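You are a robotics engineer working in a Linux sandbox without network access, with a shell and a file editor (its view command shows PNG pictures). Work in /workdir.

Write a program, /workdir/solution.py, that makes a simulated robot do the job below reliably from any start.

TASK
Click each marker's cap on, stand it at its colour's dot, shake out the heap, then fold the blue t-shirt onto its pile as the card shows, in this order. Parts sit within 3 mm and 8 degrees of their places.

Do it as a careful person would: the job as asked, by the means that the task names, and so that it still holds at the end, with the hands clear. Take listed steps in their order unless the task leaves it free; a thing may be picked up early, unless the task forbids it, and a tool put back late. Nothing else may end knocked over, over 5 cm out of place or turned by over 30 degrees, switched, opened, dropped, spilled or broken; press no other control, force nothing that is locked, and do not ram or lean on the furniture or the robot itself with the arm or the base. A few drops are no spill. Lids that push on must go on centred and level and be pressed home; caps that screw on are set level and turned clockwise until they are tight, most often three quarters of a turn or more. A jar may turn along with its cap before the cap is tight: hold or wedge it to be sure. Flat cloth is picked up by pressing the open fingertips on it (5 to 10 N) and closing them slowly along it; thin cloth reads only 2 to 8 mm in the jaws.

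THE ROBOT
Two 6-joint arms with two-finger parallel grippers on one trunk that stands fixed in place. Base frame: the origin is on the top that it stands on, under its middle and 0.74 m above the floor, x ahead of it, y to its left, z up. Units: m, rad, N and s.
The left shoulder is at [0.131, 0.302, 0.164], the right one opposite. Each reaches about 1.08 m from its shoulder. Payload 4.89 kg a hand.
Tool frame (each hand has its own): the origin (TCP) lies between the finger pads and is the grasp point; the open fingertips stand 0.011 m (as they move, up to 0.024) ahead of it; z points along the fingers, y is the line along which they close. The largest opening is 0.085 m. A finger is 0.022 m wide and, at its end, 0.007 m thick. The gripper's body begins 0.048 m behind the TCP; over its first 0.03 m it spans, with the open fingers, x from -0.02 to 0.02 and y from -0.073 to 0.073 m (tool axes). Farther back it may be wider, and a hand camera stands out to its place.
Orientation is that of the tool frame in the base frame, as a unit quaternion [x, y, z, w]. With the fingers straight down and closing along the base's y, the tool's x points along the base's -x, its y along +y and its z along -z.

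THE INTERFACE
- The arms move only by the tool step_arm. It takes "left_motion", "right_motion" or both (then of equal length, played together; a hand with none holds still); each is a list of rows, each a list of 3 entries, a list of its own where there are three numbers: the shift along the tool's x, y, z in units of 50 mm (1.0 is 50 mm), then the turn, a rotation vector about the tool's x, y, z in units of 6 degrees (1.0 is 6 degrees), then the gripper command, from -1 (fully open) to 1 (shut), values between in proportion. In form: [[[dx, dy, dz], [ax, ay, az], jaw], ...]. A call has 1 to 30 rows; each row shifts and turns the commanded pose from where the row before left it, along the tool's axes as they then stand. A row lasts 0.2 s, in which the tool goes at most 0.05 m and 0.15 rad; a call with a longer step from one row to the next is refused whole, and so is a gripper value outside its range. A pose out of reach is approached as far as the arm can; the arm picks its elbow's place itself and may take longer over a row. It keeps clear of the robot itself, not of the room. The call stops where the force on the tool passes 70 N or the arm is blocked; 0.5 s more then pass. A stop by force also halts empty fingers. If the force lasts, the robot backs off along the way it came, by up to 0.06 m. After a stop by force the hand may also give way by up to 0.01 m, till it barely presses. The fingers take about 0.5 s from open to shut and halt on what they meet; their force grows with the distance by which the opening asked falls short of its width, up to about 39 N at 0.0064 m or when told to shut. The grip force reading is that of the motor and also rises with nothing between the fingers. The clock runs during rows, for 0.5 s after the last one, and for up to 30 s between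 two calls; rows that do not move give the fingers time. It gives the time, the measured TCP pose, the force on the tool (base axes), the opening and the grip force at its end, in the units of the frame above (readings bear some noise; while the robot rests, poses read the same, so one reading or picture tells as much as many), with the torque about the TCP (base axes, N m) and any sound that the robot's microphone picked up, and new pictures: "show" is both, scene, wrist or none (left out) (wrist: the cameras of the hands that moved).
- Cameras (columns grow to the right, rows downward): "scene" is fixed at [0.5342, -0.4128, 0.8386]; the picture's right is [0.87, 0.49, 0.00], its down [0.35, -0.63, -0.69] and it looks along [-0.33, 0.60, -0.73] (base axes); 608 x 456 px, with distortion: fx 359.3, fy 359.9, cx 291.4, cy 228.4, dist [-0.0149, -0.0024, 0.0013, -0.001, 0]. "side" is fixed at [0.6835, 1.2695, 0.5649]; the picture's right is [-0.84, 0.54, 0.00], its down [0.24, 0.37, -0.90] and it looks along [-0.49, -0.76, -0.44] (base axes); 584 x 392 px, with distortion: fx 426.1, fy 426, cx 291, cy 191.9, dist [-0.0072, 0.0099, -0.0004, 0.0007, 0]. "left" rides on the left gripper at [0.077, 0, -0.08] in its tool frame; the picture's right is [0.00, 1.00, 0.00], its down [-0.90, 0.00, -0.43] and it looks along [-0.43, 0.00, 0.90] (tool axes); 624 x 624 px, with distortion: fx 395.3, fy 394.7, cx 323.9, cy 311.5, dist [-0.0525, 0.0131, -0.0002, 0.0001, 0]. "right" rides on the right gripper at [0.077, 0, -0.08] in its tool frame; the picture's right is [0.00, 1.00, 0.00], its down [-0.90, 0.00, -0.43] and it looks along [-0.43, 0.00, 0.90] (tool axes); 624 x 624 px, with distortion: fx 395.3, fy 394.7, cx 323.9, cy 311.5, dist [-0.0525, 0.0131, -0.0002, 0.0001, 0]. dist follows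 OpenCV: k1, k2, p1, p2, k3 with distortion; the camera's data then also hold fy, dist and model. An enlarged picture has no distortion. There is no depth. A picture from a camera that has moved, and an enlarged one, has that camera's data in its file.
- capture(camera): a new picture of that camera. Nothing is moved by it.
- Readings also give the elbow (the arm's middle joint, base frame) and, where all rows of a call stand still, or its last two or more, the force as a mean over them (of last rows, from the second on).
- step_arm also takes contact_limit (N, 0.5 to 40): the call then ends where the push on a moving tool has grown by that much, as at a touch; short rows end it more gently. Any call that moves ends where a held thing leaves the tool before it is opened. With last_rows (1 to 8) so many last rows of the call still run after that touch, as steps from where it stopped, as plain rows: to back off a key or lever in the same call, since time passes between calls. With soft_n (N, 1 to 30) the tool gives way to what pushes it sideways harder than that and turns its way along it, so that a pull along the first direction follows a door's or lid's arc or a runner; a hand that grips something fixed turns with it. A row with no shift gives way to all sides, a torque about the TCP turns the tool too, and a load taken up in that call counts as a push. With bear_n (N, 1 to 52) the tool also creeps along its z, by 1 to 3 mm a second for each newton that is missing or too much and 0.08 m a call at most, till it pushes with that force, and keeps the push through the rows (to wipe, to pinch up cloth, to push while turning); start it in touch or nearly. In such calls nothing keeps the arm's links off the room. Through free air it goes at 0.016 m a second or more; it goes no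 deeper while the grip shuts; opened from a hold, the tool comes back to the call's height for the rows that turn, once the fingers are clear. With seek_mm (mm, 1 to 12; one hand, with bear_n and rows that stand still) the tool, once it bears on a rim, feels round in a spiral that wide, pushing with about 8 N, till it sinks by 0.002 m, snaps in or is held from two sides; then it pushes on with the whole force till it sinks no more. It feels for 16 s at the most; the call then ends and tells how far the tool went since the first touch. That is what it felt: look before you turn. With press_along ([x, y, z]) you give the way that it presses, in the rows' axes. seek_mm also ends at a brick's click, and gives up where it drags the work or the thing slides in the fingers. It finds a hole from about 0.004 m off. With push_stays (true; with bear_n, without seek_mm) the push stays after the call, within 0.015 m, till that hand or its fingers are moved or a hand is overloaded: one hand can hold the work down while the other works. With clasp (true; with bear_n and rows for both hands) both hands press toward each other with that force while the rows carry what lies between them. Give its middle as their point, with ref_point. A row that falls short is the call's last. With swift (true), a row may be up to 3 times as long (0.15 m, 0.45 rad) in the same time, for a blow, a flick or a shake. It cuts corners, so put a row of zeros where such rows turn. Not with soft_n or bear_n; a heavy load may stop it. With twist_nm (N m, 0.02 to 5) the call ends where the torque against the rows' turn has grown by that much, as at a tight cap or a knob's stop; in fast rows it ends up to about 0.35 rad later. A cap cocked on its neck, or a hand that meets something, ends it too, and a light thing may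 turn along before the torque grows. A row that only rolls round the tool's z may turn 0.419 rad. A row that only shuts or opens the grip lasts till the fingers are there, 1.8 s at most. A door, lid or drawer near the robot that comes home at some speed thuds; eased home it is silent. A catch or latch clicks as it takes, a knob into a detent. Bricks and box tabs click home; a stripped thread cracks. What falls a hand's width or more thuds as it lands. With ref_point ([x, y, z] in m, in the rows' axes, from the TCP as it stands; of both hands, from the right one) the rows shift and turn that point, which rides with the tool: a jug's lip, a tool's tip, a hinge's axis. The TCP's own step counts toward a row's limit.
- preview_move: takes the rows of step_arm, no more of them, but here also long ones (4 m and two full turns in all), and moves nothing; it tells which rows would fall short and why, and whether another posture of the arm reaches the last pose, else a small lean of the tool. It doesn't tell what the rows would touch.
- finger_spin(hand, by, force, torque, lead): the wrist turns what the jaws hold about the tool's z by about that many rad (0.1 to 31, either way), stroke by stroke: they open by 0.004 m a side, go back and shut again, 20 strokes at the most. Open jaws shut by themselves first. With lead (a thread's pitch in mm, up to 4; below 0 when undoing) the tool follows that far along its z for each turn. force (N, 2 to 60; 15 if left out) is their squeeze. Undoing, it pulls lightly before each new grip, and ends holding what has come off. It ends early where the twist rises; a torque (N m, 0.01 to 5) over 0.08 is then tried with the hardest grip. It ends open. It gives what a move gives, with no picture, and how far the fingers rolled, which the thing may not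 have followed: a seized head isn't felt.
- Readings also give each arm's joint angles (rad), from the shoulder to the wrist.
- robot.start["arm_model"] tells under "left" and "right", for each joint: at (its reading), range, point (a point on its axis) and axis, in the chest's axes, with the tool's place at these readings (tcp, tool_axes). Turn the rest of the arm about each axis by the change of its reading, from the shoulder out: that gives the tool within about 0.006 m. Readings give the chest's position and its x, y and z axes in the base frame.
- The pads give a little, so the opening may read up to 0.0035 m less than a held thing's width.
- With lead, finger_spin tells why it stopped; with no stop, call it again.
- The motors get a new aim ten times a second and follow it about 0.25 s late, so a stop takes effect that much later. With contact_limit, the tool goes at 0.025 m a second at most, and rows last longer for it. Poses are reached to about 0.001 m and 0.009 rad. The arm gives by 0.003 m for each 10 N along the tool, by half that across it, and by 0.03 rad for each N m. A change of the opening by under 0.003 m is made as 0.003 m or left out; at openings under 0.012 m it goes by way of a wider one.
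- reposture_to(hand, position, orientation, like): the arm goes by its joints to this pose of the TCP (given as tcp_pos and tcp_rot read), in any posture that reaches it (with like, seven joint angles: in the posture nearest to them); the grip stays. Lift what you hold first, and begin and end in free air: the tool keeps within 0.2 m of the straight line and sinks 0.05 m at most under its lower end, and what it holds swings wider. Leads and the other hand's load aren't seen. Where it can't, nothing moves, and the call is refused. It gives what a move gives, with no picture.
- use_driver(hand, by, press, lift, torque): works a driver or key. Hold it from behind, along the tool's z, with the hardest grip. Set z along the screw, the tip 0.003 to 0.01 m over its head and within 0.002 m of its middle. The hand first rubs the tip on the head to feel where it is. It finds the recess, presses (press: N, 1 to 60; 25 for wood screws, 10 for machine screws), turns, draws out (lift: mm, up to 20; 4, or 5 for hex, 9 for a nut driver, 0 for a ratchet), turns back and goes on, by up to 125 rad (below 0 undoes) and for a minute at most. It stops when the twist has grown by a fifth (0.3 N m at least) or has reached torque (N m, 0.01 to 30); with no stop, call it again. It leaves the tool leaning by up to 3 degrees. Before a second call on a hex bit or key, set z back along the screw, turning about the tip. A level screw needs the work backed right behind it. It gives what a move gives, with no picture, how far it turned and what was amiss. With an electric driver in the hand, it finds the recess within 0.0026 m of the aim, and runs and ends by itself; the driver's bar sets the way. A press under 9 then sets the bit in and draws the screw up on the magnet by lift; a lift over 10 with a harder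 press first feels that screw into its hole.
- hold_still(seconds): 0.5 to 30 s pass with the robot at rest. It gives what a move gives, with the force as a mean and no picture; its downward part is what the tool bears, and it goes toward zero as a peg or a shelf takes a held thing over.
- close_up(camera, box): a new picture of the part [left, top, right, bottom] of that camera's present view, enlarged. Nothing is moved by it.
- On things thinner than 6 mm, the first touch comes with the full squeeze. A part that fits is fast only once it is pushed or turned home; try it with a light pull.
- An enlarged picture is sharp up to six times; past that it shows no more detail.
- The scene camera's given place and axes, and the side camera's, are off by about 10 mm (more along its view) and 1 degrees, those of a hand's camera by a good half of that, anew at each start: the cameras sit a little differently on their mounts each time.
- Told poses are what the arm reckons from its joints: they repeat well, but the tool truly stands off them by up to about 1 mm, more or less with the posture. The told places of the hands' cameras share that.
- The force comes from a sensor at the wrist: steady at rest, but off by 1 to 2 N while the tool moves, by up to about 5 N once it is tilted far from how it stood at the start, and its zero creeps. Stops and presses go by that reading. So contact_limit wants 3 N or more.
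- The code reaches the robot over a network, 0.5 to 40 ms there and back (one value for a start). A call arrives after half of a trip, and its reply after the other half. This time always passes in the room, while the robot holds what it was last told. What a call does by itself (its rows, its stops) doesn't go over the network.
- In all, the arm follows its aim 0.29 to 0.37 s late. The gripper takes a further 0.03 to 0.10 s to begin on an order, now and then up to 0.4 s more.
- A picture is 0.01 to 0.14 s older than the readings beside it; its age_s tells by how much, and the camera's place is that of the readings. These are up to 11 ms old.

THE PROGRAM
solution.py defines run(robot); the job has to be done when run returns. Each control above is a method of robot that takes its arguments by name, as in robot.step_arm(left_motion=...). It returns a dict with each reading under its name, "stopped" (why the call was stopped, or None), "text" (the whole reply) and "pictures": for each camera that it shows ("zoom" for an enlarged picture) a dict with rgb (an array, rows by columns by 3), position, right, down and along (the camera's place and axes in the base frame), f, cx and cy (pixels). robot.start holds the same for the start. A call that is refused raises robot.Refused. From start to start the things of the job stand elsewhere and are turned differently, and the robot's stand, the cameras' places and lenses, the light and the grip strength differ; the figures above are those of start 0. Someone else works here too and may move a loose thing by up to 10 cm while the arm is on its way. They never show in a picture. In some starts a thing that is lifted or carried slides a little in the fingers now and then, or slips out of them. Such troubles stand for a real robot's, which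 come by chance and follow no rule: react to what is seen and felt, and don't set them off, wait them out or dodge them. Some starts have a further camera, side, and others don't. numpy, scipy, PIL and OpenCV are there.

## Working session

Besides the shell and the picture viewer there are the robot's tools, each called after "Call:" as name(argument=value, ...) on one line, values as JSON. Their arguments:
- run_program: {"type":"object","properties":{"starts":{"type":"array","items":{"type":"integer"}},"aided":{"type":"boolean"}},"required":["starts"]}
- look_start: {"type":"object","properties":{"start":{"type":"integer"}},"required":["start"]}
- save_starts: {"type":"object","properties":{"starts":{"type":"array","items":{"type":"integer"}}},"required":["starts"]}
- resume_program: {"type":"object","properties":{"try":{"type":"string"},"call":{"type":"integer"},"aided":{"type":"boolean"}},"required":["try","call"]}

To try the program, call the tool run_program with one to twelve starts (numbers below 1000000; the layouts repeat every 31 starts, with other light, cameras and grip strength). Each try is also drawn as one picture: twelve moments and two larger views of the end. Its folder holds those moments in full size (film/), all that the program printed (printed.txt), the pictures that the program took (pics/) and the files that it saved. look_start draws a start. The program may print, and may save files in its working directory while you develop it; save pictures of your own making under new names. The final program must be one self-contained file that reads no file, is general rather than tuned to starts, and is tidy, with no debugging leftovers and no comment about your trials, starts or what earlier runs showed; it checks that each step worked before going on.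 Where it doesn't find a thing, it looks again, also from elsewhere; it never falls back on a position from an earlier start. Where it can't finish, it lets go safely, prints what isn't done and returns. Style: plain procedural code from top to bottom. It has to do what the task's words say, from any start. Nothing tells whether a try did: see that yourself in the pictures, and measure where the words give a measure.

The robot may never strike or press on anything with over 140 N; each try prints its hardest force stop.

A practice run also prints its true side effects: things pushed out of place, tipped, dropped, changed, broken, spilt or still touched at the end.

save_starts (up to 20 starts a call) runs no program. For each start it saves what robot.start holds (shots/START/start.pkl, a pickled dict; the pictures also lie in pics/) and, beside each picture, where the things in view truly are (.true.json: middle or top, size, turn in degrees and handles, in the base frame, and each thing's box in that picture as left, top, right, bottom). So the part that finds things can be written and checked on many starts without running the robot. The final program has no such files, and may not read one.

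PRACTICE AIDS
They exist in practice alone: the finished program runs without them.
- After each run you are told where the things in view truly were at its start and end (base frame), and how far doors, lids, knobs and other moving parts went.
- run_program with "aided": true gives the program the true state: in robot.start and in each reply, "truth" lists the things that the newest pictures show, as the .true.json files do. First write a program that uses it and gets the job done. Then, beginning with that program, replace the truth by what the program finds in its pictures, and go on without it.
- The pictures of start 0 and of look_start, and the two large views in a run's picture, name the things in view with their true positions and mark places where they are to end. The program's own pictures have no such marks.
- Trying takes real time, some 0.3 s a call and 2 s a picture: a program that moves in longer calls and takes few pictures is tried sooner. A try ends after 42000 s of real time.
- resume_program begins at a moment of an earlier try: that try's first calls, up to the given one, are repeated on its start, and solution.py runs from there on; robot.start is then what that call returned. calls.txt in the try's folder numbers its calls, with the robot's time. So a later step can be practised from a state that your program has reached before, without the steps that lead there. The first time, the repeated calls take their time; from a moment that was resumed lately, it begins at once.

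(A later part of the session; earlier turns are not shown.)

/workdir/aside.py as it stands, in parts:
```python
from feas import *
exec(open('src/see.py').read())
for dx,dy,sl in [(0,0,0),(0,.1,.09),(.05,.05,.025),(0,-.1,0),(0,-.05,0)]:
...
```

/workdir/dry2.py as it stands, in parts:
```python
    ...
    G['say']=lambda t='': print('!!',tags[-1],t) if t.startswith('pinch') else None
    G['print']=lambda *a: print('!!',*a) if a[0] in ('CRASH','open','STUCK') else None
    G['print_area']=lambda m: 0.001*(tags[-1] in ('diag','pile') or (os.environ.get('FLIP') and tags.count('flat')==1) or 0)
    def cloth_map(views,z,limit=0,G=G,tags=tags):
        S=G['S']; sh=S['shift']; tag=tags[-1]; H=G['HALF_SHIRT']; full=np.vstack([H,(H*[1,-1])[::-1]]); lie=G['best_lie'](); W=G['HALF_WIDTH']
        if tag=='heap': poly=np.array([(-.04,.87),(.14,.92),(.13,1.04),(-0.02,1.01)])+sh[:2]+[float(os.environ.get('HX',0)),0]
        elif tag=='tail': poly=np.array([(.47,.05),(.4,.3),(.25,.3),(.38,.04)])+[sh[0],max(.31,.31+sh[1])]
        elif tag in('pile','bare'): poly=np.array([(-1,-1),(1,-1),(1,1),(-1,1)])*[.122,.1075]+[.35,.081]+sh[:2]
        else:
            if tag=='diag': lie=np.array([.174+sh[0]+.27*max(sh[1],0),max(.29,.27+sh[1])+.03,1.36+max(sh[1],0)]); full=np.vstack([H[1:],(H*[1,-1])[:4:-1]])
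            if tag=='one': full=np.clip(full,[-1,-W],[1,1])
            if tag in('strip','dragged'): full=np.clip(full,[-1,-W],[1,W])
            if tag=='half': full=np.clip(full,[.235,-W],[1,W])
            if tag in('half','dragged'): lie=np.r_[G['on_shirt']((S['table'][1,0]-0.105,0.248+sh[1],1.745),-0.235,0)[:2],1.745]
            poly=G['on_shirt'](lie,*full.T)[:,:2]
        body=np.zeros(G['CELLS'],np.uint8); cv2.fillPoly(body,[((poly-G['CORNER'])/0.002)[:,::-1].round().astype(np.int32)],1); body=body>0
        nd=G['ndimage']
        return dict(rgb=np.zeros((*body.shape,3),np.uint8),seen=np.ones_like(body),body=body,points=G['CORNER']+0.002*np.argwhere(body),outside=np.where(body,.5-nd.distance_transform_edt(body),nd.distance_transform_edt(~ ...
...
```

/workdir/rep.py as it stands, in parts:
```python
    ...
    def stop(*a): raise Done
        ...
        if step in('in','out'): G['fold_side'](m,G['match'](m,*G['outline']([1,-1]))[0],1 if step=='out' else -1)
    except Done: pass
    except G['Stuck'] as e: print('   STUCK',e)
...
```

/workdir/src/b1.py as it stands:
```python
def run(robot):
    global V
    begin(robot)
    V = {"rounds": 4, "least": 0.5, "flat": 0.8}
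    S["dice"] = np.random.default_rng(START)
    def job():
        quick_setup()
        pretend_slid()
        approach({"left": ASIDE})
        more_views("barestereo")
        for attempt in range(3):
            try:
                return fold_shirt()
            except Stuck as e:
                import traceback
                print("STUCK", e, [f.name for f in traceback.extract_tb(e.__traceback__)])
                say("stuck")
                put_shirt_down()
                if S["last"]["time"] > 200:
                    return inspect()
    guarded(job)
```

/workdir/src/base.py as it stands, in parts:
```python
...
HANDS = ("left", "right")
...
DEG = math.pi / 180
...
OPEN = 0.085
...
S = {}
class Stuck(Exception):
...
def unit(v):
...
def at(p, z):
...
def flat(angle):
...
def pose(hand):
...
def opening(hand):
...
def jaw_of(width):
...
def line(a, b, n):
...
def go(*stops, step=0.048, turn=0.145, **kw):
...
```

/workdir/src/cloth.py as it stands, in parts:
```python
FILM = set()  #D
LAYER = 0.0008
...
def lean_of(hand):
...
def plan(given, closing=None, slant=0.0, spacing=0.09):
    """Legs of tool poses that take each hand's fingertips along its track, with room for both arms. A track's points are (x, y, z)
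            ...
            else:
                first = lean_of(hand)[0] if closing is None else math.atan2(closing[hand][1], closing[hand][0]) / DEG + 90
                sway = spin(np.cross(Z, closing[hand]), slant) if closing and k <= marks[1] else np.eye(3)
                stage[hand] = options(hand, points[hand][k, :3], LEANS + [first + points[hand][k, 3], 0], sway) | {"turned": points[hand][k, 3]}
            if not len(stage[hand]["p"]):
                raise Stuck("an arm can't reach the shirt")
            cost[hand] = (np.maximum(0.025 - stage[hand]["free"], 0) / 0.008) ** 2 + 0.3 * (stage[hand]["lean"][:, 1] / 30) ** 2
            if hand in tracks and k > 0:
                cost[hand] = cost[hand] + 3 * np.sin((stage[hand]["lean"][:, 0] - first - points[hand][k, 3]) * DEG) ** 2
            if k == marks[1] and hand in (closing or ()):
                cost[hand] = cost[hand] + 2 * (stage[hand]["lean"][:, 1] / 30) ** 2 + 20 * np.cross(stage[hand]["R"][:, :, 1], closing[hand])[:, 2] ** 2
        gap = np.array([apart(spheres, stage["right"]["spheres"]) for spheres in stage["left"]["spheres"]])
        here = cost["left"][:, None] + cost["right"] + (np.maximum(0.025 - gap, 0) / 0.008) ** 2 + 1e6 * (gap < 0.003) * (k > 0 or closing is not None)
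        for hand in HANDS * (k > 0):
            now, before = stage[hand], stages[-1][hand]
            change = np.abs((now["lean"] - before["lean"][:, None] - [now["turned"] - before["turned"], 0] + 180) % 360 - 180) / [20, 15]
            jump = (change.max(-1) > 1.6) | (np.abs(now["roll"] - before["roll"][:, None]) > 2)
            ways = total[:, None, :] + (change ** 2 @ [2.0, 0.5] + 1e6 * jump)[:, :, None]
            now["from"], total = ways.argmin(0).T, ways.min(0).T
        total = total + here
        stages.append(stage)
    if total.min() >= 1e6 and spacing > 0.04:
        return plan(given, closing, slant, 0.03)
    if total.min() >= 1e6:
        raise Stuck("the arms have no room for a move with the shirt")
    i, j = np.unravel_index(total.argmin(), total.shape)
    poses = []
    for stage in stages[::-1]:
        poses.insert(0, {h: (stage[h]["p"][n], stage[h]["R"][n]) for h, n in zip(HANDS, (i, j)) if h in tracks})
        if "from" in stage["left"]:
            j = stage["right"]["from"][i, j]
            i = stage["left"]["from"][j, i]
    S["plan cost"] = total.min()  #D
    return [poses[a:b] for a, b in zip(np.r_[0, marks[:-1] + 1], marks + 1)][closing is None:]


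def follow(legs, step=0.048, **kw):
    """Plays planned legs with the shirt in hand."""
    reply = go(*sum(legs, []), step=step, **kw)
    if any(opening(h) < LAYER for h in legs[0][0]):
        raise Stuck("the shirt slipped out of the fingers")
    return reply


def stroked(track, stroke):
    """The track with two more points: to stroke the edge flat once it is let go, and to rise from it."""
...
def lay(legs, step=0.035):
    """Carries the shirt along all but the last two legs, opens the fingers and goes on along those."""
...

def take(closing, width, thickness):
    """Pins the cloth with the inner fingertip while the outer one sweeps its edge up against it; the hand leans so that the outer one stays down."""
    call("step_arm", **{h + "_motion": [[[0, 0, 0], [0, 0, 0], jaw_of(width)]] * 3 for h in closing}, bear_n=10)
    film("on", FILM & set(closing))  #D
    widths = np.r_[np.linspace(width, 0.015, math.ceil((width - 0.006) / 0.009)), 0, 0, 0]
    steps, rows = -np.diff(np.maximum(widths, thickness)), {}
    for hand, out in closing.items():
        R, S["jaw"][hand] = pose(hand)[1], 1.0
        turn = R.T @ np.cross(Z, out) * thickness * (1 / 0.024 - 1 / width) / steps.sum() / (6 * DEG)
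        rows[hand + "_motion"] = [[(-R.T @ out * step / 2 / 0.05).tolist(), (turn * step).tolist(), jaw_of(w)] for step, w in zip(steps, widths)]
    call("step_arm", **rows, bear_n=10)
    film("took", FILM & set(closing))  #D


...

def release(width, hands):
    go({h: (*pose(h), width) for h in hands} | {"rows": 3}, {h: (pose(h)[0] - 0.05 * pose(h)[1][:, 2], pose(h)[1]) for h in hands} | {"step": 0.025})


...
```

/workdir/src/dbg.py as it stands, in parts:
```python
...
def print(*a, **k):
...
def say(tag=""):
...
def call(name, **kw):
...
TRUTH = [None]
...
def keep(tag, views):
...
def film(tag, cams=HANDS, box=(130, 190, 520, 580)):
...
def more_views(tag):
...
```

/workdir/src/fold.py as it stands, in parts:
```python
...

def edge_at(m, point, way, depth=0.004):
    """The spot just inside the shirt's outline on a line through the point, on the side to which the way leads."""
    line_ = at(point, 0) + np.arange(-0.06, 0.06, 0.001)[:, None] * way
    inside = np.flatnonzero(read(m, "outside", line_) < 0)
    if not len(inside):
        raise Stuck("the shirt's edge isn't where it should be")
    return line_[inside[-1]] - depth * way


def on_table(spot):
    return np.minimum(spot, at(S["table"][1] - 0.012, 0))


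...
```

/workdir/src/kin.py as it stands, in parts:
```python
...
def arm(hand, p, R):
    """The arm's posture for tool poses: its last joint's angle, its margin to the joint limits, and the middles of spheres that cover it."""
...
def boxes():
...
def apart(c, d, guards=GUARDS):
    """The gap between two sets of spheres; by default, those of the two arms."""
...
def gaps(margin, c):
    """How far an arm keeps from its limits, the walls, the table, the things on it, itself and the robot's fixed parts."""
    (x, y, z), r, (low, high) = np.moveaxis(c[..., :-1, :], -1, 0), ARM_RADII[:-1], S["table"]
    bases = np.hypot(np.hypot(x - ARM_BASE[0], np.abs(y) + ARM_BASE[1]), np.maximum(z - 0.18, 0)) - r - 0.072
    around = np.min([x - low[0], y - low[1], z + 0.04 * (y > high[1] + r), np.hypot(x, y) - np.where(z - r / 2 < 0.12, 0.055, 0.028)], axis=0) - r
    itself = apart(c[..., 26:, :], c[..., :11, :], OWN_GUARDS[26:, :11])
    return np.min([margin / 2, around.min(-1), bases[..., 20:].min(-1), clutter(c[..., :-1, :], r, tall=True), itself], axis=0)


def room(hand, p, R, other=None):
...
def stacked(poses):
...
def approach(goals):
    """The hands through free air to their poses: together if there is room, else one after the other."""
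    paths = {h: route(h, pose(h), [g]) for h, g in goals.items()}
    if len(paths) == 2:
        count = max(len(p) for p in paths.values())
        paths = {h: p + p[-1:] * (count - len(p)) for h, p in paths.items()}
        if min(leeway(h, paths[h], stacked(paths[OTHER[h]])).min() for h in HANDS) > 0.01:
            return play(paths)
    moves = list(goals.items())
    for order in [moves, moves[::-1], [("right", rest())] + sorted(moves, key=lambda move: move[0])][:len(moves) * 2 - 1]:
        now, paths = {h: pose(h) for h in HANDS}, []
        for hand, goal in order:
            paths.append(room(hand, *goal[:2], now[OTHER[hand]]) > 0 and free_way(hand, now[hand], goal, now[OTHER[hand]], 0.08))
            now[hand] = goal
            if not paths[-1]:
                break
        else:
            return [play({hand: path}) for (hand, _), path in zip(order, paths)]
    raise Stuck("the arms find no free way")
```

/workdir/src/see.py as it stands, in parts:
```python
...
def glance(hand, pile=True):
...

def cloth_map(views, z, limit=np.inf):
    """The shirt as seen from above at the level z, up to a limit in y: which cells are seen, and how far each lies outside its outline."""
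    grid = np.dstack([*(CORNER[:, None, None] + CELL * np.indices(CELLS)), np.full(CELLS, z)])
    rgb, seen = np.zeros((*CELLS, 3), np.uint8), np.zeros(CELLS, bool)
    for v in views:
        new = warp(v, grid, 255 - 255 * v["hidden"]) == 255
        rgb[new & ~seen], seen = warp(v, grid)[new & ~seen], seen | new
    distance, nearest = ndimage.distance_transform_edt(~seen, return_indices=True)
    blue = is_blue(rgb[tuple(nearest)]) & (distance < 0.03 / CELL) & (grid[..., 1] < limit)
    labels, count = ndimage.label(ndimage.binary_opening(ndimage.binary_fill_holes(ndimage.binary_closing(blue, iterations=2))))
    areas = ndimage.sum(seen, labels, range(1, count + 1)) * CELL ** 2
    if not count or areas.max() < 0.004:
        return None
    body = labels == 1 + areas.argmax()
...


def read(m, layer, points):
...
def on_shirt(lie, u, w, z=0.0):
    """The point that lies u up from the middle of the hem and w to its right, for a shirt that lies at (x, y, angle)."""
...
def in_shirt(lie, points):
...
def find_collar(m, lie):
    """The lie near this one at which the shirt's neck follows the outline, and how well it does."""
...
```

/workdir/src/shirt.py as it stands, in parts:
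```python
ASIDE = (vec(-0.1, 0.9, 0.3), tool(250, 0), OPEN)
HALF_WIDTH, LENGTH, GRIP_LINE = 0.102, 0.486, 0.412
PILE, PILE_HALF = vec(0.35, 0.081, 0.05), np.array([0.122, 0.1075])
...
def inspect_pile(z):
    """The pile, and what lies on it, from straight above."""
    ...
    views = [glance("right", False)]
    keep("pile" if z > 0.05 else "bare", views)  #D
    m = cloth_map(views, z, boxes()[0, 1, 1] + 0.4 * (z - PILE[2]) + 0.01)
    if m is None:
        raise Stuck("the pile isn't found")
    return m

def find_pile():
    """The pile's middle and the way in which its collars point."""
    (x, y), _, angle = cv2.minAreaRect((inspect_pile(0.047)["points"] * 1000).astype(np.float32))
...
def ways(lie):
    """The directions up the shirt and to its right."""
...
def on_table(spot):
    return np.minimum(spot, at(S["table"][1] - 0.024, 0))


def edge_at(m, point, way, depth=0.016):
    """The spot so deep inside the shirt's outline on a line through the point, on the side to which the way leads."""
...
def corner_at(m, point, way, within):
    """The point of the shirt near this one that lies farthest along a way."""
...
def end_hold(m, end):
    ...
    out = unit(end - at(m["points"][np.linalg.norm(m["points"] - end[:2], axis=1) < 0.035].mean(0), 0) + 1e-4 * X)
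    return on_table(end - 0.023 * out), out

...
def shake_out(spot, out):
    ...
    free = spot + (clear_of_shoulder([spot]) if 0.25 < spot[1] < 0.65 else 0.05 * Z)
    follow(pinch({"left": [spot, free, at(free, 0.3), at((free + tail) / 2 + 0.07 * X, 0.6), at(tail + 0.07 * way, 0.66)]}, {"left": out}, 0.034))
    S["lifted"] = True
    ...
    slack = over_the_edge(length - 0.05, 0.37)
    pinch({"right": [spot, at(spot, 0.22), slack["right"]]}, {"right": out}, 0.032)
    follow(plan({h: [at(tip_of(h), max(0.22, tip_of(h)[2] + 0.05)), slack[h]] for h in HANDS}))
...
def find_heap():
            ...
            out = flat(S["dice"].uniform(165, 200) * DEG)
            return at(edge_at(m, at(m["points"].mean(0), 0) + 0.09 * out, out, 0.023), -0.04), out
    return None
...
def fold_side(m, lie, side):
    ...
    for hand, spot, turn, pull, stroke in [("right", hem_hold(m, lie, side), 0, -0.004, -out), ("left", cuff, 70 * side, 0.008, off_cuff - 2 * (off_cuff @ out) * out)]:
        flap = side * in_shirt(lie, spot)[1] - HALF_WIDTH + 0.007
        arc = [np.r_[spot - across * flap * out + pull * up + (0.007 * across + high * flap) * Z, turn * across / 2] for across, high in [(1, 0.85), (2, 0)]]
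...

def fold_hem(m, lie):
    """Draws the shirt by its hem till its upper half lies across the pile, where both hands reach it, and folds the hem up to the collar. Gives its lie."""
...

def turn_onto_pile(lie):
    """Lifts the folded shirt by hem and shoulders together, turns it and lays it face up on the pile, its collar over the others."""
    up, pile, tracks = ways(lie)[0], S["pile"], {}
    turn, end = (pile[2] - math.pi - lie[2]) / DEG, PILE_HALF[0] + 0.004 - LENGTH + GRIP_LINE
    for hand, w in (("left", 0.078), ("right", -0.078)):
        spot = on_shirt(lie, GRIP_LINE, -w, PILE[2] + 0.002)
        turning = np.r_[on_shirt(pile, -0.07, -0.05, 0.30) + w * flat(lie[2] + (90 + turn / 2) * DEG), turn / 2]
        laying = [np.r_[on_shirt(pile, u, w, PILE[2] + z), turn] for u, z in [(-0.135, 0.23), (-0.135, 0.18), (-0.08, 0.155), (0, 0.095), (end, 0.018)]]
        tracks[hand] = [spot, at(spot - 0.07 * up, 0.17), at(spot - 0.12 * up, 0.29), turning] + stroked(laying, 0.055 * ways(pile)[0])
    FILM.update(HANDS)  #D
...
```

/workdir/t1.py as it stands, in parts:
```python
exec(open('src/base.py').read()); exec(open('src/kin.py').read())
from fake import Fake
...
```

```bash
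cd /workdir; python - <<'E'
import re
p='src/cloth.py'; s=open(p).read()
a=s.index('    if total.min() >= 1e6 and spacing > 0.04:'); b=s.index('def follow(')
s=s[:a]+'''    i, j = np.unravel_index(total.argmin(), total.shape)
    poses = []
    for stage in stages[::-1]:
        poses.insert(0, {h: (stage[h]["p"][n], stage[h]["R"][n]) for h, n in zip(HANDS, (i, j))})
        if "from" in stage["left"]:
            j = stage["right"]["from"][i, j]
            i = stage["left"]["from"][j, i]
    between = [arm(h, *stacked([q for a, b in zip(poses, poses[1:]) for q in line(a[h], b[h], 3)]))[2] for h in HANDS]
    if spacing > 0.04 and (total.min() >= 1e6 or apart(*between).min() < 0.003):
        return plan(given, closing, slant, 0.03)
    if total.min() >= 1e6:
        raise Stuck("the arms have no room for a move with the shirt")
    S["plan cost"] = total.min()  #D
    return [[{h: stop[h] for h in tracks} for stop in poses[a:b]] for a, b in zip(np.r_[0, marks[:-1] + 1], marks + 1)][closing is None:]


'''+s[b:]
a=s.index('def take('); b=s.index('def release(')
s=s[:a]+'''def take(closing, width, layers):
    """Presses the open fingertips on the cloth and closes them along it. A thick edge is pinned by the inner finger
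    while the outer one sweeps it up; the hand then leans so that the outer one stays down."""
    call("step_arm", **{h + "_motion": [[[0, 0, 0], [0, 0, 0], jaw_of(width)]] * 3 for h in closing}, bear_n=10)
    film("on", FILM & set(closing))  #D
    widths, thickness = np.r_[np.linspace(width, 0.015, 2 + int(width / 0.0125)), 0, 0], layers * LAYER
    steps, rows = -np.diff(np.maximum(widths, thickness)) * (layers > 4), {}
    for hand, out in closing.items():
        R, S["jaw"][hand] = pose(hand)[1], 1.0
        turn = R.T @ np.cross(Z, out) * thickness * (1 / 0.024 - 1 / width) / (width - thickness) / (6 * DEG)
        rows[hand + "_motion"] = [[(-R.T @ out * step / 2 / 0.05).tolist(), (turn * step).tolist(), jaw_of(w)] for step, w in zip(steps, widths[1:])]
    call("step_arm", **rows, bear_n=10)
    film("took", FILM & set(closing))  #D


def pinch(tracks, closing, width=0.024, layers=2):
    """Pinches so many layers at the cloth's edge, at the first point of each hand's track, and farther in if it gets too few.
    The fingers close along the given ways out of the cloth. Gives the legs that are planned from there on."""
    hover, down, *legs = plan({h: [t[0] + 0.07 * Z] + t for h, t in tracks.items()}, closing, (layers > 2) * layers * LAYER / max(width, 0.048))
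    approach({h: (p, R, width) for h, (p, R) in hover[0].items()})
    for farther in (0, 0.004, 0.009):
        poses, wide = {h: (down[-1][h][0] - farther * out, down[-1][h][1]) for h, out in closing.items()}, min(width + farther, OPEN)
        if farther:
            release(0.02, closing)
        go(*({h: (p + above / R[2, 2] * R[:, 2], R, wide) for h, (p, R) in poses.items()} | {"step": step} for above, step in [(0.03, 0.035), (0.011, 0.008)]))
        take(closing, wide, layers)
        say("pinch " + " ".join(f"{h[0]}{lean_of(h).round()}" for h in tracks) + f" cost {S['plan cost']:.0f}")  #D
        closing = {h: out for h, out in closing.items() if opening(h) < max(1, layers * 0.7) * LAYER}
        if not closing:
            return legs
    raise Stuck("the fingers didn't get hold of the shirt")


'''+s[b:]
open(p,'w').write(s)

p='src/shirt.py'; s=open(p).read()
s=s.replace('HALF_WIDTH, LENGTH, GRIP_LINE = 0.102, 0.486, 0.412','HALF_WIDTH, NECK, GRIP_LINE = 0.101, 0.476, 0.412')
s=s.replace('S["table"][1] - 0.024','S["table"][1] - 0.012').replace('depth=0.016','depth=0.004').replace('end - 0.023 * out','end - 0.008 * out')
s=s.replace('{"left": out}, 0.034)','{"left": out}, 0.03)').replace('{"right": out}, 0.032)','{"right": out})').replace('out, 0.023), -0.04)','out, 0.008), -0.04)')
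s=s.replace(' - HALF_WIDTH + 0.007',' - HALF_WIDTH')
a=s.index('def fold_hem('); b=s.index('def turn_onto_pile(')
s=s[:a]+'''def look_at_collar(lie):
    """Where the middle of the strip is at the level of its neck, as seen by the hands that hold up its hem."""
    views = [glance(h, False) for h in HANDS]
    keep("dragged", views)  #D
    m = cloth_map(views, 0.005, (boxes()[0, 1, 1] + 0.005, np.inf))
    seen, miss = find_collar(m, lie) if m else (lie, 1)
    print("collar", in_shirt(lie, on_shirt(seen, NECK, 0)), seen[2] / DEG, miss, TRUTH[0] and in_shirt(lie, TRUTH[0]["neck"]))  #D
    if miss > 0.004:
        raise Stuck("the collar isn't seen")
    lie = np.r_[on_shirt((*on_shirt(seen, NECK, 0)[:2], lie[2]), -NECK, 0)[:2], lie[2]]
    sides = [in_shirt(lie, edge_at(m, on_shirt(lie, 0.425, s * HALF_WIDTH), s * ways(lie)[1], 0))[1] for s in (-1, 1)]
    print("sides", sides)  #D
    return on_shirt(lie, NECK, np.mean(sides) * (abs(np.ptp(sides) / 2 - HALF_WIDTH) < 0.012))


def fold_hem(m, lie):
    """Draws the strip by its hem corners till its upper half lies across the pile, where both hands reach it, and folds the hem up to the collar.
    It halts on the way to look at the collar against the table. Gives the shirt's lie."""
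    (up, out), pile, sides = ways(lie), S["pile"], {"right": -1, "left": 1}
    closing = {h: unit(s * out - up) for h, s in sides.items()}
    spots = {h: corner_at(m, on_shirt(lie, 0, s * HALF_WIDTH), closing[h], 0.06) - 0.012 * closing[h] for h, s in sides.items()}
    skew, across = (spots["left"] - spots["right"]) @ up / 2, {h: in_shirt(lie, spot)[1] for h, spot in spots.items()}

    def lie_at(neck, angle):
        return np.r_[(neck - NECK * flat(angle))[:2], angle]

    def tracks(now, turned, steps):
        return {h: [np.r_[on_shirt(now, u + s * skew * math.cos(2 * yaw * DEG), across[h], z), turned - s * (yaw - steps[0][2])] for u, z, yaw in steps]
                for h, s in sides.items()}

    halt, top = lie_at(on_shirt(pile, 0, 0.235), pile[2] - 88 * DEG), [(0.14, 0.205, 18), (0.27, 0.235, 45)]
    first = tracks(halt, (halt[2] - lie[2]) / DEG, [(0.35, 0.115, 0), (0.035, 0.12, 0), *top])
    follow(pinch({h: [spot, at(spot - 0.02 * up, 0.07)] + first[h] for h, spot in spots.items()}, closing, 0.03, 4), 0.035)
    neck, hem = look_at_collar(halt), on_shirt(halt, 0.035, 0)
    way, reach = unit(neck - hem), np.linalg.norm(neck - hem) + 0.013
    drawn = lie_at(neck - way * (in_shirt(pile, neck)[1] - 0.073) / (way @ ways(pile)[1]), math.atan2(way[1], way[0]))
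    if abs(in_shirt(pile, on_shirt(drawn, NECK, 0))[0]) > 0.035:
        raise Stuck("the shirt would miss the pile")
    back = tracks(halt, 0, [*top[::-1], (0.035, 0.12, 0)])
    over = tracks(drawn, (drawn[2] - halt[2]) / DEG, [top[1], *top, (0.37, 0.15, 80), (GRIP_LINE + 0.015, 0.075, 90)])
    farther = np.r_[on_shirt(drawn, NECK - reach, 0) - hem, 0]
    lay(plan({h: stroked(back[h][1:] + [back[h][-1] + farther] + over[h][1:], 0.016 * (ways(drawn)[0] + s * ways(drawn)[1])) for h, s in sides.items()}), 0.03)
    inspect_pile(0.062)  #D
    print("neck off", TRUTH[0] and np.array(in_shirt(drawn, TRUTH[0]["neck"])) - [NECK, 0], drawn[2] / DEG, reach, skew, across)  #D
    return drawn


'''+s[b:]
s=s.replace('PILE_HALF[0] + 0.004 - LENGTH + GRIP_LINE','PILE_HALF[0] - NECK + GRIP_LINE')
s=s.replace('spot = on_shirt(lie, GRIP_LINE, -w, PILE[2] + 0.002)','spot = on_shirt(lie, GRIP_LINE + 0.039, -w, PILE[2] + 0.002)')
s=s.replace('[(-0.135, 0.23), (-0.135, 0.18), (-0.08, 0.155)','[(-0.138, 0.24), (-0.138, 0.188), (-0.08, 0.16)')
s=s.replace('at(spot - 0.07 * up, 0.17), at(spot - 0.12 * up, 0.29), turning] + stroked(laying, 0.055 * ways(pile)[0])','at(spot - 0.11 * up, 0.17), at(spot - 0.16 * up, 0.29), turning] + stroked(laying, 0.08 * ways(pile)[0] - 0.006 * Z)')
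s=s.replace('cloth_map(views, z, boxes()[0, 1, 1] + 0.4 * (z - PILE[2]) + 0.01)','cloth_map(views, z, (-np.inf, boxes()[0, 1, 1] + 0.4 * (z - PILE[2]) + 0.01))')
s=s.replace('''    find_pile()
    turn_onto_pile(''','''    turn_onto_pile(''')
open(p,'w').write(s)
p='src/see.py'; s=open(p).read()
s=s.replace('limit=np.inf','limits=(-np.inf, np.inf)').replace('up to a limit in y','within limits in y').replace('(grid[..., 1] < limit)','(limits[0] < grid[..., 1]) & (grid[..., 1] < limits[1])')
open(p,'w').write(s)
p='src/kin.py'; s=open(p).read()
s=s.replace('np.maximum(z - 0.18, 0)) - r - 0.072\n','np.maximum(z - 0.18, 0)) - r - 0.072 - 0.034 * (np.arange(len(r)) == 34)\n')
open(p,'w').write(s)
p='dry2.py'; s=open(p).read()
s=s.replace("lie=np.r_[G['on_shirt']((S['table'][1,0]-0.105,0.248+sh[1],1.745),-0.235,0)[:2],1.745]","lie=np.r_[G['on_shirt']((0.346+sh[0]+float(os.environ.get('NX',0)),0.312+sh[1],1.6),-0.476,0)[:2],1.6]")
s=s.replace("('CRASH','open','STUCK')","('CRASH','STUCK','collar','sides')")
open(p,'w').write(s)
E
./mk.sh base.py kin.py cam.py dbg.py rods.py markers.py cloth.py see.py shirt.py b1.py; time python dry2.py 1 4 3 13 2>&1 | cut -c1-200; python rep.py spread '068_start14/v07*' '068_start20/v07*'; python rep.py in '068*/v07_flat*'
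```

```text
!! start 1
!! heap pinch l[273.  -0.] cost 1
!! tail pinch r[236.   0.] cost 2
!! diag pinch r[258.  -0.] l[223.  -0.] cost 8
!! flat pinch r[104.  30.] l[319.  45.] cost 37
!! one pinch r[284. -15.] l[69.  0.] cost 3
!! strip pinch r[329. -30.] l[ 59. -15.] cost 6
!! collar (np.float64(0.473), np.float64(-0.003999999999999925)) 92.0 0.0007443849463015795 (np.float64(1.2087248470667233), np.float64(-0.20855531788063103))
!! sides [np.float64(-0.10200000000000006), np.float64(0.10100000000000012)]
!! pile pinch l[183.   0.] r[  3. -14.] cost 4
!! STUCK the shirt doesn't lie neatly on the pile ['job', 'fold_shirt', 'check_pile']
!! time 273.6
!! start 4
!! heap pinch l[288.   0.] cost 1
!! tail pinch r[236. -30.] cost 9
!! diag pinch r[84. 30.] l[229.  -0.] cost 25
!! flat pinch r[106.  30.] l[341.  45.] cost 60
!! one pinch r[106.  30.] l[71.  0.] cost 6
!! strip pinch r[331. -15.] l[ 41. -16.] cost 20
!! collar (np.float64(0.473), np.float64(-0.003999999999999925)) 92.0 0.0007443869835697114 (np.float64(1.1909484086454465), np.float64(-0.3012321628646163))
!! sides [np.float64(-0.10200000000000006), np.float64(0.10100000000000012)]
!! pile pinch l[183.   0.] r[  3. -14.] cost 6
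!! STUCK the shirt doesn't lie neatly on the pile ['job', 'fold_shirt', 'check_pile']
!! time 265.5
!! start 3
!! heap pinch l[258.   0.] cost 1
!! tail pinch r[236. -15.] cost 3
!! diag pinch r[81.  0.] l[226.  -0.] cost 10
!! flat pinch r[106.  15.] l[301.  45.] cost 21
!! one pinch r[106.  30.] l[71.  0.] cost 4
!! strip pinch r[331.   0.] l[ 61. -15.] cost 5
!! collar (np.float64(0.473), np.float64(-0.003999999999999925)) 92.0 0.0007443844806402922 (np.float64(1.2108759191548288), np.float64(-0.24150025467758346))
!! sides [np.float64(-0.10200000000000009), np.float64(0.10100000000000012)]
!! pile pinch l[183.   0.] r[  3. -14.] cost 4
!! STUCK the shirt doesn't lie neatly on the pile ['job', 'fold_shirt', 'check_pile']
!! time 248.3
!! start 13
!! heap pinch l[285.  -0.] cost 1
!! tail pinch r[236.   0.] cost 1
!! call 28 (23 rows) close {('left', 'other'): (-0.002, 21)} {'left': [0.31, 0.48, 0.53]}
!! diag pinch r[258.  -0.] l[223.  -0.] cost 6
!! flat pinch r[100.  15.] l[295.  45.] cost 22
!! one pinch r[100.   0.] l[65.  0.] cost 1
!! strip pinch r[325. -15.] l[ 55. -15.] cost 3
!! collar (np.float64(0.473), np.float64(-0.003999999999999925)) 92.0 0.0007443849463015795 (np.float64(1.217116562723957), np.float64(-0.24828665448447737))
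!! sides [np.float64(-0.10200000000000006), np.float64(0.10100000000000012)]
!! pile pinch l[183.   0.] r[  3. -14.] cost 4
!! STUCK the shirt doesn't lie neatly on the pile ['job', 'fold_shirt', 'check_pile']
!! time 276.0
runs/068_start14/v07_flat.pkl
   pinch r[277.   0.] l[292.  45.] cost 38
   cpu 7.3
runs/068_start20/v07_flat.pkl
   pinch r[115.  45.] l[310.  30.] cost 33
   cpu 2.6
runs/068_start1/v07_flat.pkl
   pinch r[102.  30.] l[318.  45.] cost 36
   cpu 1.1
runs/068_start10/v07_flat.pkl
!! call 1 (7 rows) close {('right', 'other'): (0.001, 6)} {'right': [0.19, 0.34, 0.09]}
!! call 2 (12 rows) close {('left', 'other'): (0.003, 0)} {'left': [0.04, 0.64, 0.09]}
   pinch r[102.  30.] l[338.  45.] cost 55
   cpu 0.9
runs/068_start12/v07_flat.pkl
   pinch r[99. 15.] l[294.  45.] cost 30
   cpu 1.0
runs/068_start13/v07_flat.pkl
   pinch r[279.   0.] l[314.  58.] cost 22
   cpu 1.2
runs/068_start14/v07_flat.pkl
   pinch r[94. 15.] l[309.  58.] cost 34
   cpu 1.1
runs/068_start17/v07_flat.pkl
!! call 1 (8 rows) close {('right', 'other'): (0.001, 7)} {'right': [0.18, 0.33, 0.1]}
!! call 2 (12 rows) close {('left', 'other'): (0.002, 0)} {'left': [0.03, 0.61, 0.09]}
   pinch r[120.  30.] l[335.  45.] cost 55
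   cpu 1.0
runs/068_start20/v07_flat.pkl
   pinch r[116.  45.] l[311.  45.] cost 56
   cpu 1.0
runs/068_start29/v07_flat.pkl
   pinch r[96. 15.] l[311.  45.] cost 41
   cpu 1.0
runs/068_start3/v07_flat.pkl
   pinch r[98. 15.] l[314.  58.] cost 35
   cpu 1.8
runs/068_start6/v07_flat.pkl
   pinch r[101.  30.] l[316.  45.] cost 36
   cpu 1.2
runs/068_start9/v07_flat.pkl
   pinch r[102.  30.] l[358.  45.] cost 71
   cpu 0.8
real	1m20.520s
user	1m20.267s
sys	0m0.413s
```

```bash
cd /workdir; python - <<'E'
p='src/kin.py'; s=open(p).read()
s=s.replace("    moves = list(goals.items())\n","    moves = sorted(goals.items(), key=lambda move: -min(room(move[0], *move[1][:2]), 0.03))\n")
open(p,'w').write(s)
p='src/shirt.py'; s=open(p).read()
s=s.replace("    views = [glance(h, False) for h in HANDS]\n    keep(\"dragged\"","    views = sorted((glance(h, False) for h in HANDS), key=lambda v: abs(in_shirt(lie, v[\"place\"])[1]))\n    keep(\"dragged\"")
open(p,'w').write(s)
p='rep.py'; s=open(p).read()
s=s.replace("    except Done: pass","""        if step=='hem':
            S['pile']=np.array([0.352,0.081,181*np.pi/180])+S['shift']; W=G['HALF_WIDTH']
            lie=G['refine'](m,G['best_lie'](),np.clip(G['outline']([1,-1])[0],[-1,-W],[1,W]))[0]
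            G['look_at_collar']=lambda lie: G['on_shirt'](lie,0.474,float(os.environ.get('NX',0))); G['inspect_pile']=lambda z: G['approach']({"left": G['ASIDE'], "right": (*G['rest'](),0.085)})
            G['truth']=lambda *a: None
            G['turn_onto_pile'](G['fold_hem'](m,lie))
    except Done: pass""").replace("    try:\n","""    _plan=G['plan']
    def plan(*a,_plan=_plan,**k):
        legs=_plan(*a,**k)
        if os.environ.get('LEANS') and len(a)<4:
            for h in legs[0][0]: print('     ',h[0],' '.join(f"{np.degrees(np.arctan2(-R[0,1],R[1,1]))+180:.0f}/{np.degrees(np.arcsin(R[2,0])):.0f}" for R in [l[-1][h][1] for l in legs]))
        return legs
    G['plan']=plan
    try:
""")
open(p,'w').write(s)
E
./mk.sh base.py kin.py cam.py dbg.py rods.py markers.py cloth.py see.py shirt.py b1.py; LEANS=1 python rep.py hem '068_start1/v09_strip*' '068_start10/v09_strip*' '068_start12/v09_strip*' '068_start13/v09_strip*'
```

```text
runs/068_start1/v09_strip.pkl
      r 328/-30 328/-15 328/-15 318/0 318/0 336/0 3/0
      l 58/-15 58/-15 58/-15 48/-15 48/-15 30/-15 3/-15
   pinch r[328. -15.] l[ 58. -15.] cost 4
      r 336/0 318/0 318/0 336/0 3/0 38/0 28/0 28/0 28/0
      l 30/-15 48/-15 48/-15 30/-15 3/-15 348/-15 358/-15 358/-15 358/-15
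      l 183/-0 183/-0 183/0 183/0 137/0 91/0 91/0 91/0 91/0 91/0 91/0 91/0
      r 3/-15 3/-15 3/-15 3/-15 317/0 271/0 271/0 271/0 271/0 271/0 271/0 271/0
   pinch l[183.  -0.] r[  3. -14.] cost 4
   cpu 10.2
runs/068_start10/v09_strip.pkl
      r 327/-15 327/-15 327/-30 318/-30 318/0 336/0 3/0
      l 57/-15 57/-15 57/-15 48/-15 48/-15 30/-15 3/-15
   pinch r[327. -15.] l[ 57. -15.] cost 10
      r 336/0 318/0 318/-15 336/-15 3/0 38/0 48/0 48/0 48/0
      l 30/-15 48/-15 48/-15 30/-15 3/-15 8/-15 18/-15 18/-15 18/-15
      l 183/-0 183/-0 183/0 183/0 137/0 91/0 91/0 91/0 91/0 91/0 91/15 91/15
      r 3/-15 3/-15 3/-15 3/-15 317/-15 271/-15 271/-15 271/-15 271/-15 271/-15 271/-15 271/-15
   pinch l[183.  -0.] r[  3. -14.] cost 4
   cpu 9.3
runs/068_start12/v09_strip.pkl
      r 125/1 125/1 145/0 138/0 138/0 156/0 183/0
      l 55/-15 55/-15 55/-15 48/-15 48/-15 30/-15 3/-15
   pinch r[125.   1.] l[ 55. -15.] cost 8
      r 156/0 138/0 138/0 156/0 183/0 218/0 228/0 228/0 228/0
      l 30/-15 48/-15 48/-15 30/-15 3/-15 8/-15 358/-15 358/0 358/0
      l 183/-15 183/-15 183/-15 183/-15 137/-15 91/-15 91/-15 91/-15 91/-15 91/-15 91/-15 91/0
      r 3/-0 3/-0 3/0 3/0 317/0 271/0 271/0 271/0 271/0 271/0 271/0 271/0
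   pinch l[183. -14.] r[ 3. -0.] cost 4
   cpu 8.5
runs/068_start13/v09_strip.pkl
      r 324/0 324/0 324/0 318/0 318/0 336/0 3/0
      l 54/-15 54/-15 54/-15 48/-15 48/-15 30/-15 3/-15
   pinch r[324.   0.] l[ 54. -15.] cost 2
      r 336/0 318/0 318/0 336/0 3/15 18/15 28/15 28/15 28/15
      l 30/-15 48/-15 48/-15 30/0 3/0 348/0 338/0 338/15 338/15
      l 183/-0 183/-0 183/0 183/0 137/0 91/0 91/0 91/0 91/0 91/0 91/0 91/0
      r 3/-15 3/-15 3/-15 3/-15 317/0 271/0 271/0 271/0 271/0 271/0 271/0 271/0
   pinch l[183.  -0.] r[  3. -14.] cost 4
   cpu 9.6
```

```bash
cd /workdir; sed -i 's/cost\[hand\] = cost\[hand\] + 3 \* np.sin/cost[hand] = cost[hand] + 8 * np.sin/; s/change \*\* 2 @ \[2.0, 0.5\]/2 * (change ** 2).sum(-1)/' src/cloth.py; ./mk.sh base.py kin.py cam.py dbg.py rods.py markers.py cloth.py see.py shirt.py b1.py; LEANS=1 python rep.py hem '068_start1/v09_strip*' '068_start10/v09_strip*' '068_start12/v09_strip*' '068_start13/v09_strip*' '068_start4/v11_strip*';  LEANS=1 python rep.py flip '068_start1/v06*' '068_start10/v06*' '068_start20/v06*' '068_start13/v06*'; LEANS=1 python rep.py in '068_start1/v07*' '068_start10/v07*' '068_start13/v07*';  LEANS=1 python rep.py out '068_start1/v07*' '068_start10/v07*' '068_start13/v07*'
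```

```text
runs/068_start1/v09_strip.pkl
      r 328/-15 328/-15 328/-15 318/0 318/0 336/0 3/0
      l 58/-15 58/-15 58/-15 48/-15 48/-15 30/-15 3/-15
   pinch r[328. -15.] l[ 58. -15.] cost 7
      r 336/0 318/0 318/0 336/0 3/0 38/0 28/0 28/0 28/0
      l 30/-15 48/-15 48/-15 30/-15 3/-15 348/-15 358/-15 358/-15 358/-15
      l 183/-0 183/-0 183/0 183/0 137/0 91/0 91/0 91/0 91/0 91/0 91/0 91/0
      r 3/-15 3/-15 3/-15 3/-15 317/-15 271/-15 271/-15 271/-15 271/-15 271/-15 271/-15 271/-15
   pinch l[183.  -0.] r[  3. -14.] cost 4
   cpu 9.7
runs/068_start10/v09_strip.pkl
      r 127/16 127/16 127/15 138/0 138/0 156/0 183/0
      l 237/15 237/15 237/15 228/15 228/15 210/15 183/15
   pinch r[127.  16.] l[237.  15.] cost 14
      r 156/0 138/0 138/15 156/15 183/0 218/0 228/0 228/0 228/0
      l 210/15 228/15 228/15 210/15 183/15 148/15 138/15 138/15 138/15
      l 183/-0 183/-0 183/0 183/0 137/0 91/0 91/0 91/0 91/0 91/0 91/15 91/15
      r 3/-15 3/-15 3/-15 3/-15 317/-15 271/-15 271/-15 271/-15 271/-15 271/-15 271/-15 271/-15
   pinch l[183.  -0.] r[  3. -14.] cost 6
   cpu 9.8
runs/068_start12/v09_strip.pkl
      r 125/1 125/1 145/0 138/0 138/0 156/0 183/0
      l 55/-15 55/-15 55/-15 48/-15 48/-15 30/-15 3/-15
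   pinch r[125.   1.] l[ 55. -15.] cost 8
      r 156/0 138/0 138/0 156/0 183/0 218/0 228/0 228/0 228/0
      l 30/-15 48/-15 48/-15 30/-15 3/-15 8/-15 358/-15 358/0 358/0
      l 183/-0 183/-0 183/0 183/0 137/0 91/0 91/0 91/0 91/0 91/0 91/0 91/0
      r 3/-15 3/-15 3/-15 3/-15 317/-15 271/-15 271/-15 271/-15 271/-15 271/-15 271/-15 271/-15
   pinch l[183.  -0.] r[  3. -14.] cost 4
   cpu 9.4
runs/068_start13/v09_strip.pkl
      r 324/0 324/0 324/0 318/0 318/0 336/0 3/0
      l 54/-15 54/-15 54/-15 48/-15 48/-15 30/-15 3/-15
   pinch r[324.   0.] l[ 54. -15.] cost 2
      r 336/0 318/0 318/0 336/0 3/0 18/0 28/0 28/0 28/0
      l 30/-15 48/-15 48/-15 30/-15 3/-15 348/-15 338/-15 358/-15 358/-15
      l 183/-0 183/-0 183/0 183/0 137/0 91/0 91/0 91/0 91/0 91/0 91/0 91/0
      r 3/-15 3/-15 3/-15 3/-15 317/-15 271/-15 271/-15 271/-15 271/-15 271/-15 271/-15 271/-15
   pinch l[183.  -0.] r[  3. -14.] cost 4
   cpu 9.9
runs/068_start4/v11_strip.pkl
      r 327/-30 307/-16 327/-15 318/0 318/0 336/0 3/0
      l 57/-15 57/-15 57/-15 48/-15 48/-15 30/-15 3/-15
   pinch r[307. -16.] l[ 57. -15.] cost 26
      r 336/0 318/0 318/-15 336/-15 3/0 38/0 48/0 48/0 48/0
      l 30/-15 48/-15 48/-15 30/-15 3/-15 8/-15 18/-15 18/-15 18/-15
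      l 183/-0 183/-0 183/0 183/0 137/0 91/0 91/0 91/0 91/0 91/0 91/15 91/15
      r 3/-15 3/-15 3/-15 3/-15 317/-15 271/-15 271/-15 271/-15 271/-15 271/-15 271/-15 271/-15
   pinch l[183.  -0.] r[  3. -14.] cost 6
   cpu 11.3
runs/068_start1/v06_diag.pkl
      r 114/30 94/30 94/30 94/30 97/30 101/30 104/30 104/30 104/30 104/30 124/30 124/30
      l 239/0 239/0 239/0 239/0 266/0 292/0 319/0 319/0 319/30 319/30 319/30 319/30
   pinch r[94. 30.] l[239.   0.] cost 22
   cpu 3.6
runs/068_start10/v06_diag.pkl
      r 129/30 109/30 109/45 89/45 94/45 100/30 106/30 106/30 106/30 106/30 106/45 106/45
      l 234/15 234/15 234/15 234/15 263/15 292/15 321/15 321/15 321/30 341/30 341/30 341/30
   pinch r[109.  30.] l[234.  15.] cost 57
   cpu 2.7
runs/068_start20/v06_diag.pkl
      r 113/45 93/45 93/58 93/30 97/30 100/30 104/30 104/30 104/30 104/30 104/30 104/30
      l 238/0 238/0 238/0 238/0 265/0 292/0 319/0 319/0 319/15 319/30 319/30 319/30
   pinch r[93. 45.] l[238.   0.] cost 31
   cpu 4.8
runs/068_start13/v06_diag.pkl
      r 91/30 91/30 91/30 91/30 94/30 97/15 100/15 100/15 100/15 100/15 100/15 100/15
      l 236/15 236/15 236/15 236/15 262/15 289/15 315/15 315/15 315/45 315/45 315/45 315/45
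   pinch r[91. 30.] l[236.  15.] cost 17
   cpu 3.6
runs/068_start1/v07_flat.pkl
      r 102/30 102/30 102/45 102/45 102/45 102/45
      l 318/45 318/45 303/45 268/45 248/45 248/45
   pinch r[102.  30.] l[318.  45.] cost 45
   cpu 1.8
runs/068_start10/v07_flat.pkl
      r 102/30 102/30 102/45 122/30 122/30 122/30
      l 338/45 338/45 343/45 268/45 268/45 268/45
   pinch r[102.  30.] l[338.  45.] cost 81
!! call 6 (20 rows) close {('left', 'other'): (0.003, 14), ('right', 'other'): (0.003, 14)} {'left': [0.34, 0.72, 0.04], 'right': [0.34, 0.37, 0.04]}
   cpu 1.5
runs/068_start13/v07_flat.pkl
      r 279/-15 279/-15 279/-15 279/-30 279/-30 279/-30
      l 294/58 314/58 279/45 244/45 244/45 244/45
   pinch r[279. -15.] l[314.  58.] cost 26
   cpu 1.9
runs/068_start1/v07_flat.pkl
      r 282/-15 282/-15 282/-15 282/-15 282/-15 282/-15
      l 67/-15 67/-15 102/-15 137/-15 137/-30 137/-30
   pinch r[282. -15.] l[ 67. -15.] cost 5
   cpu 1.9
runs/068_start10/v07_flat.pkl
      r 82/15 102/15 102/15 102/15 102/15 102/15
      l 67/0 67/0 102/0 137/0 137/0 137/0
   pinch r[102.  15.] l[67. -0.] cost 4
   cpu 0.8
runs/068_start13/v07_flat.pkl
      r 99/0 99/0 99/0 99/0 99/0 99/0
      l 64/0 64/0 99/0 134/0 134/0 134/0
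   pinch r[99.  0.] l[64. -0.] cost 0
   cpu 1.2
```

```bash
cd /workdir; python - <<'E'
p='src/shirt.py'; s=open(p).read()
s=s.replace("[(0.35, 0.115, 0), (0.035, 0.12, 0), *top])","[(0.35, 0.115, 0), (0.035, 0.12, 0), *top, (0.27, 0.075, 90), (0.27, 0.15, 90), (0.27, 0.075, 90)])")
s=s.replace("closing, 0.03, 4), 0.035)","closing, 0.03, 4)[:5], 0.035)")
open(p,'w').write(s)
p='src/b1.py'; s=open(p).read()
s=s.replace('''        approach({"left": ASIDE})
        more_views("barestereo")
''','').replace('"flat": 0.8','"flat": 0.72')
open(p,'w').write(s)
E
./mk.sh base.py kin.py cam.py dbg.py rods.py markers.py cloth.py see.py shirt.py b1.py; LEANS=1 python rep.py hem '068_start1/v09_strip*' '068_start9/v09_strip*' '068_start12/v09_strip*' '068_start13/v09_strip*' '068_start4/v11_strip*' | grep -v " 271/\| 91/"; for nx in -0.025 0.025; do NX=$nx python rep.py hem '068_start1/v09_strip*' '068_start9/v09_strip*' '068_start12/v09_strip*' '068_start13/v09_strip*'; done; python dry2.py 1 4 3 13 2>&1 | grep -v "pinch\|collar\|sides"| cut -c1-200
```

```text
runs/068_start1/v09_strip.pkl
      r 148/15 148/15 148/15 138/0 138/0 156/0 183/0 228/0 228/0 228/0
      l 238/15 238/15 238/15 228/15 228/15 210/15 183/15 138/15 138/15 138/15
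   pinch r[148.  15.] l[238.  15.] cost 9
      r 156/0 138/0 138/0 156/0 183/0 218/0 228/0 228/0 228/0
      l 210/15 228/15 228/15 210/15 183/15 148/15 138/15 138/15 138/15
   pinch l[183.  -0.] r[  3. -14.] cost 4
   cpu 11.2
runs/068_start9/v09_strip.pkl
      r 130/31 130/31 130/30 138/0 138/0 156/0 183/0 228/0 228/0 228/0
      l 240/15 240/15 240/15 228/15 228/15 210/15 183/15 138/15 138/15 138/15
   pinch r[130.  31.] l[240.  15.] cost 25
      r 156/0 138/0 138/15 156/15 183/0 218/0 228/0 228/0 228/0
      l 210/15 228/15 228/15 210/15 183/15 148/15 138/15 138/15 138/15
   pinch l[183.  -0.] r[  3. -14.] cost 6
   cpu 11.9
runs/068_start12/v09_strip.pkl
      r 125/1 125/1 145/0 138/0 138/0 156/0 183/0 228/0 228/0 228/0
      l 235/15 235/15 235/15 228/15 228/15 210/15 183/15 138/15 138/15 138/15
   pinch r[125.   1.] l[235.  15.] cost 9
      r 156/0 138/0 138/0 156/0 183/0 218/0 228/0 228/0 228/0
      l 210/15 228/15 228/15 210/15 183/15 148/15 138/15 138/15 138/15
   pinch l[183.  -0.] r[  3. -14.] cost 4
   cpu 8.9
runs/068_start13/v09_strip.pkl
      r 144/-0 144/-0 144/0 138/0 138/0 156/0 183/0 228/0 228/0 228/0
      l 234/15 234/15 234/15 228/15 228/15 210/15 183/15 138/15 138/15 138/15
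   pinch r[144.  -0.] l[234.  15.] cost 4
      r 156/0 138/0 138/0 156/0 183/0 218/0 228/0 228/0 228/0
      l 210/15 228/15 228/15 210/15 183/15 148/15 138/15 138/15 138/15
   pinch l[183.  -0.] r[  3. -14.] cost 4
   cpu 10.4
runs/068_start4/v11_strip.pkl
      r 147/30 127/16 147/15 138/0 138/0 156/0 183/0 228/0 228/0 228/0
      l 237/15 237/15 237/15 228/15 228/15 210/15 183/15 138/15 138/15 138/15
   pinch r[127.  16.] l[237.  15.] cost 27
      r 156/0 138/0 138/15 156/15 183/0 218/0 228/0 228/0 228/0
      l 210/15 228/15 228/15 210/15 183/15 148/15 138/15 138/15 138/15
   pinch l[183.  -0.] r[  3. -14.] cost 6
   cpu 9.6
runs/068_start1/v09_strip.pkl
   pinch r[148.  15.] l[238.  15.] cost 9
   pinch l[186.  -0.] r[  6. -14.] cost 4
   cpu 10.1
runs/068_start9/v09_strip.pkl
   pinch r[130.  31.] l[240.  15.] cost 25
   pinch l[186.  -0.] r[  6. -14.] cost 6
   cpu 10.3
runs/068_start12/v09_strip.pkl
   pinch r[125.   1.] l[235.  15.] cost 9
   pinch l[186.  -0.] r[  6. -14.] cost 4
   cpu 9.2
runs/068_start13/v09_strip.pkl
   pinch r[144.  -0.] l[234.  15.] cost 4
   pinch l[186.  -0.] r[  6. -14.] cost 4
   cpu 11.6
runs/068_start1/v09_strip.pkl
   pinch r[148.  15.] l[238.  15.] cost 9
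   pinch l[180.  -0.] r[360. -14.] cost 4
   cpu 12.5
runs/068_start9/v09_strip.pkl
   pinch r[130.  31.] l[240.  15.] cost 25
   pinch l[180.  -0.] r[360. -14.] cost 6
   cpu 9.4
runs/068_start12/v09_strip.pkl
   pinch r[125.   1.] l[235.  15.] cost 9
   pinch l[180.  -0.] r[360. -14.] cost 4
   cpu 9.9
runs/068_start13/v09_strip.pkl
   pinch r[144.  -0.] l[234.  15.] cost 4
   pinch l[180.  -0.] r[360. -14.] cost 4
   cpu 9.3
!! start 1
!! STUCK the shirt doesn't lie neatly on the pile ['job', 'fold_shirt', 'check_pile']
!! time 249.7
!! start 4
!! call 63 (5 rows) close {('left', 'other'): (-0.001, 1), ('right', 'other'): (-0.001, 1)} {'left': [0.44, 0.41, 0.04], 'right': [0.26, 0.36, 0.04]}
!! call 64 (3 rows) close {('left', 'other'): (0.002, 0), ('right', 'other'): (0.002, 0)} {'left': [0.44, 0.41, 0.04], 'right': [0.26, 0.36, 0.04]}
!! call 65 (5 rows) close {('left', 'other'): (0.002, 0), ('right', 'other'): (0.002, 0)} {'left': [0.44, 0.41, 0.04], 'right': [0.26, 0.36, 0.04]}
!! STUCK the shirt doesn't lie neatly on the pile ['job', 'fold_shirt', 'check_pile']
!! time 256.4
!! start 3
!! STUCK the shirt doesn't lie neatly on the pile ['job', 'fold_shirt', 'check_pile']
!! time 227.4
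!! start 13
!! STUCK the shirt doesn't lie neatly on the pile ['job', 'fold_shirt', 'check_pile']
!! time 249.3
```

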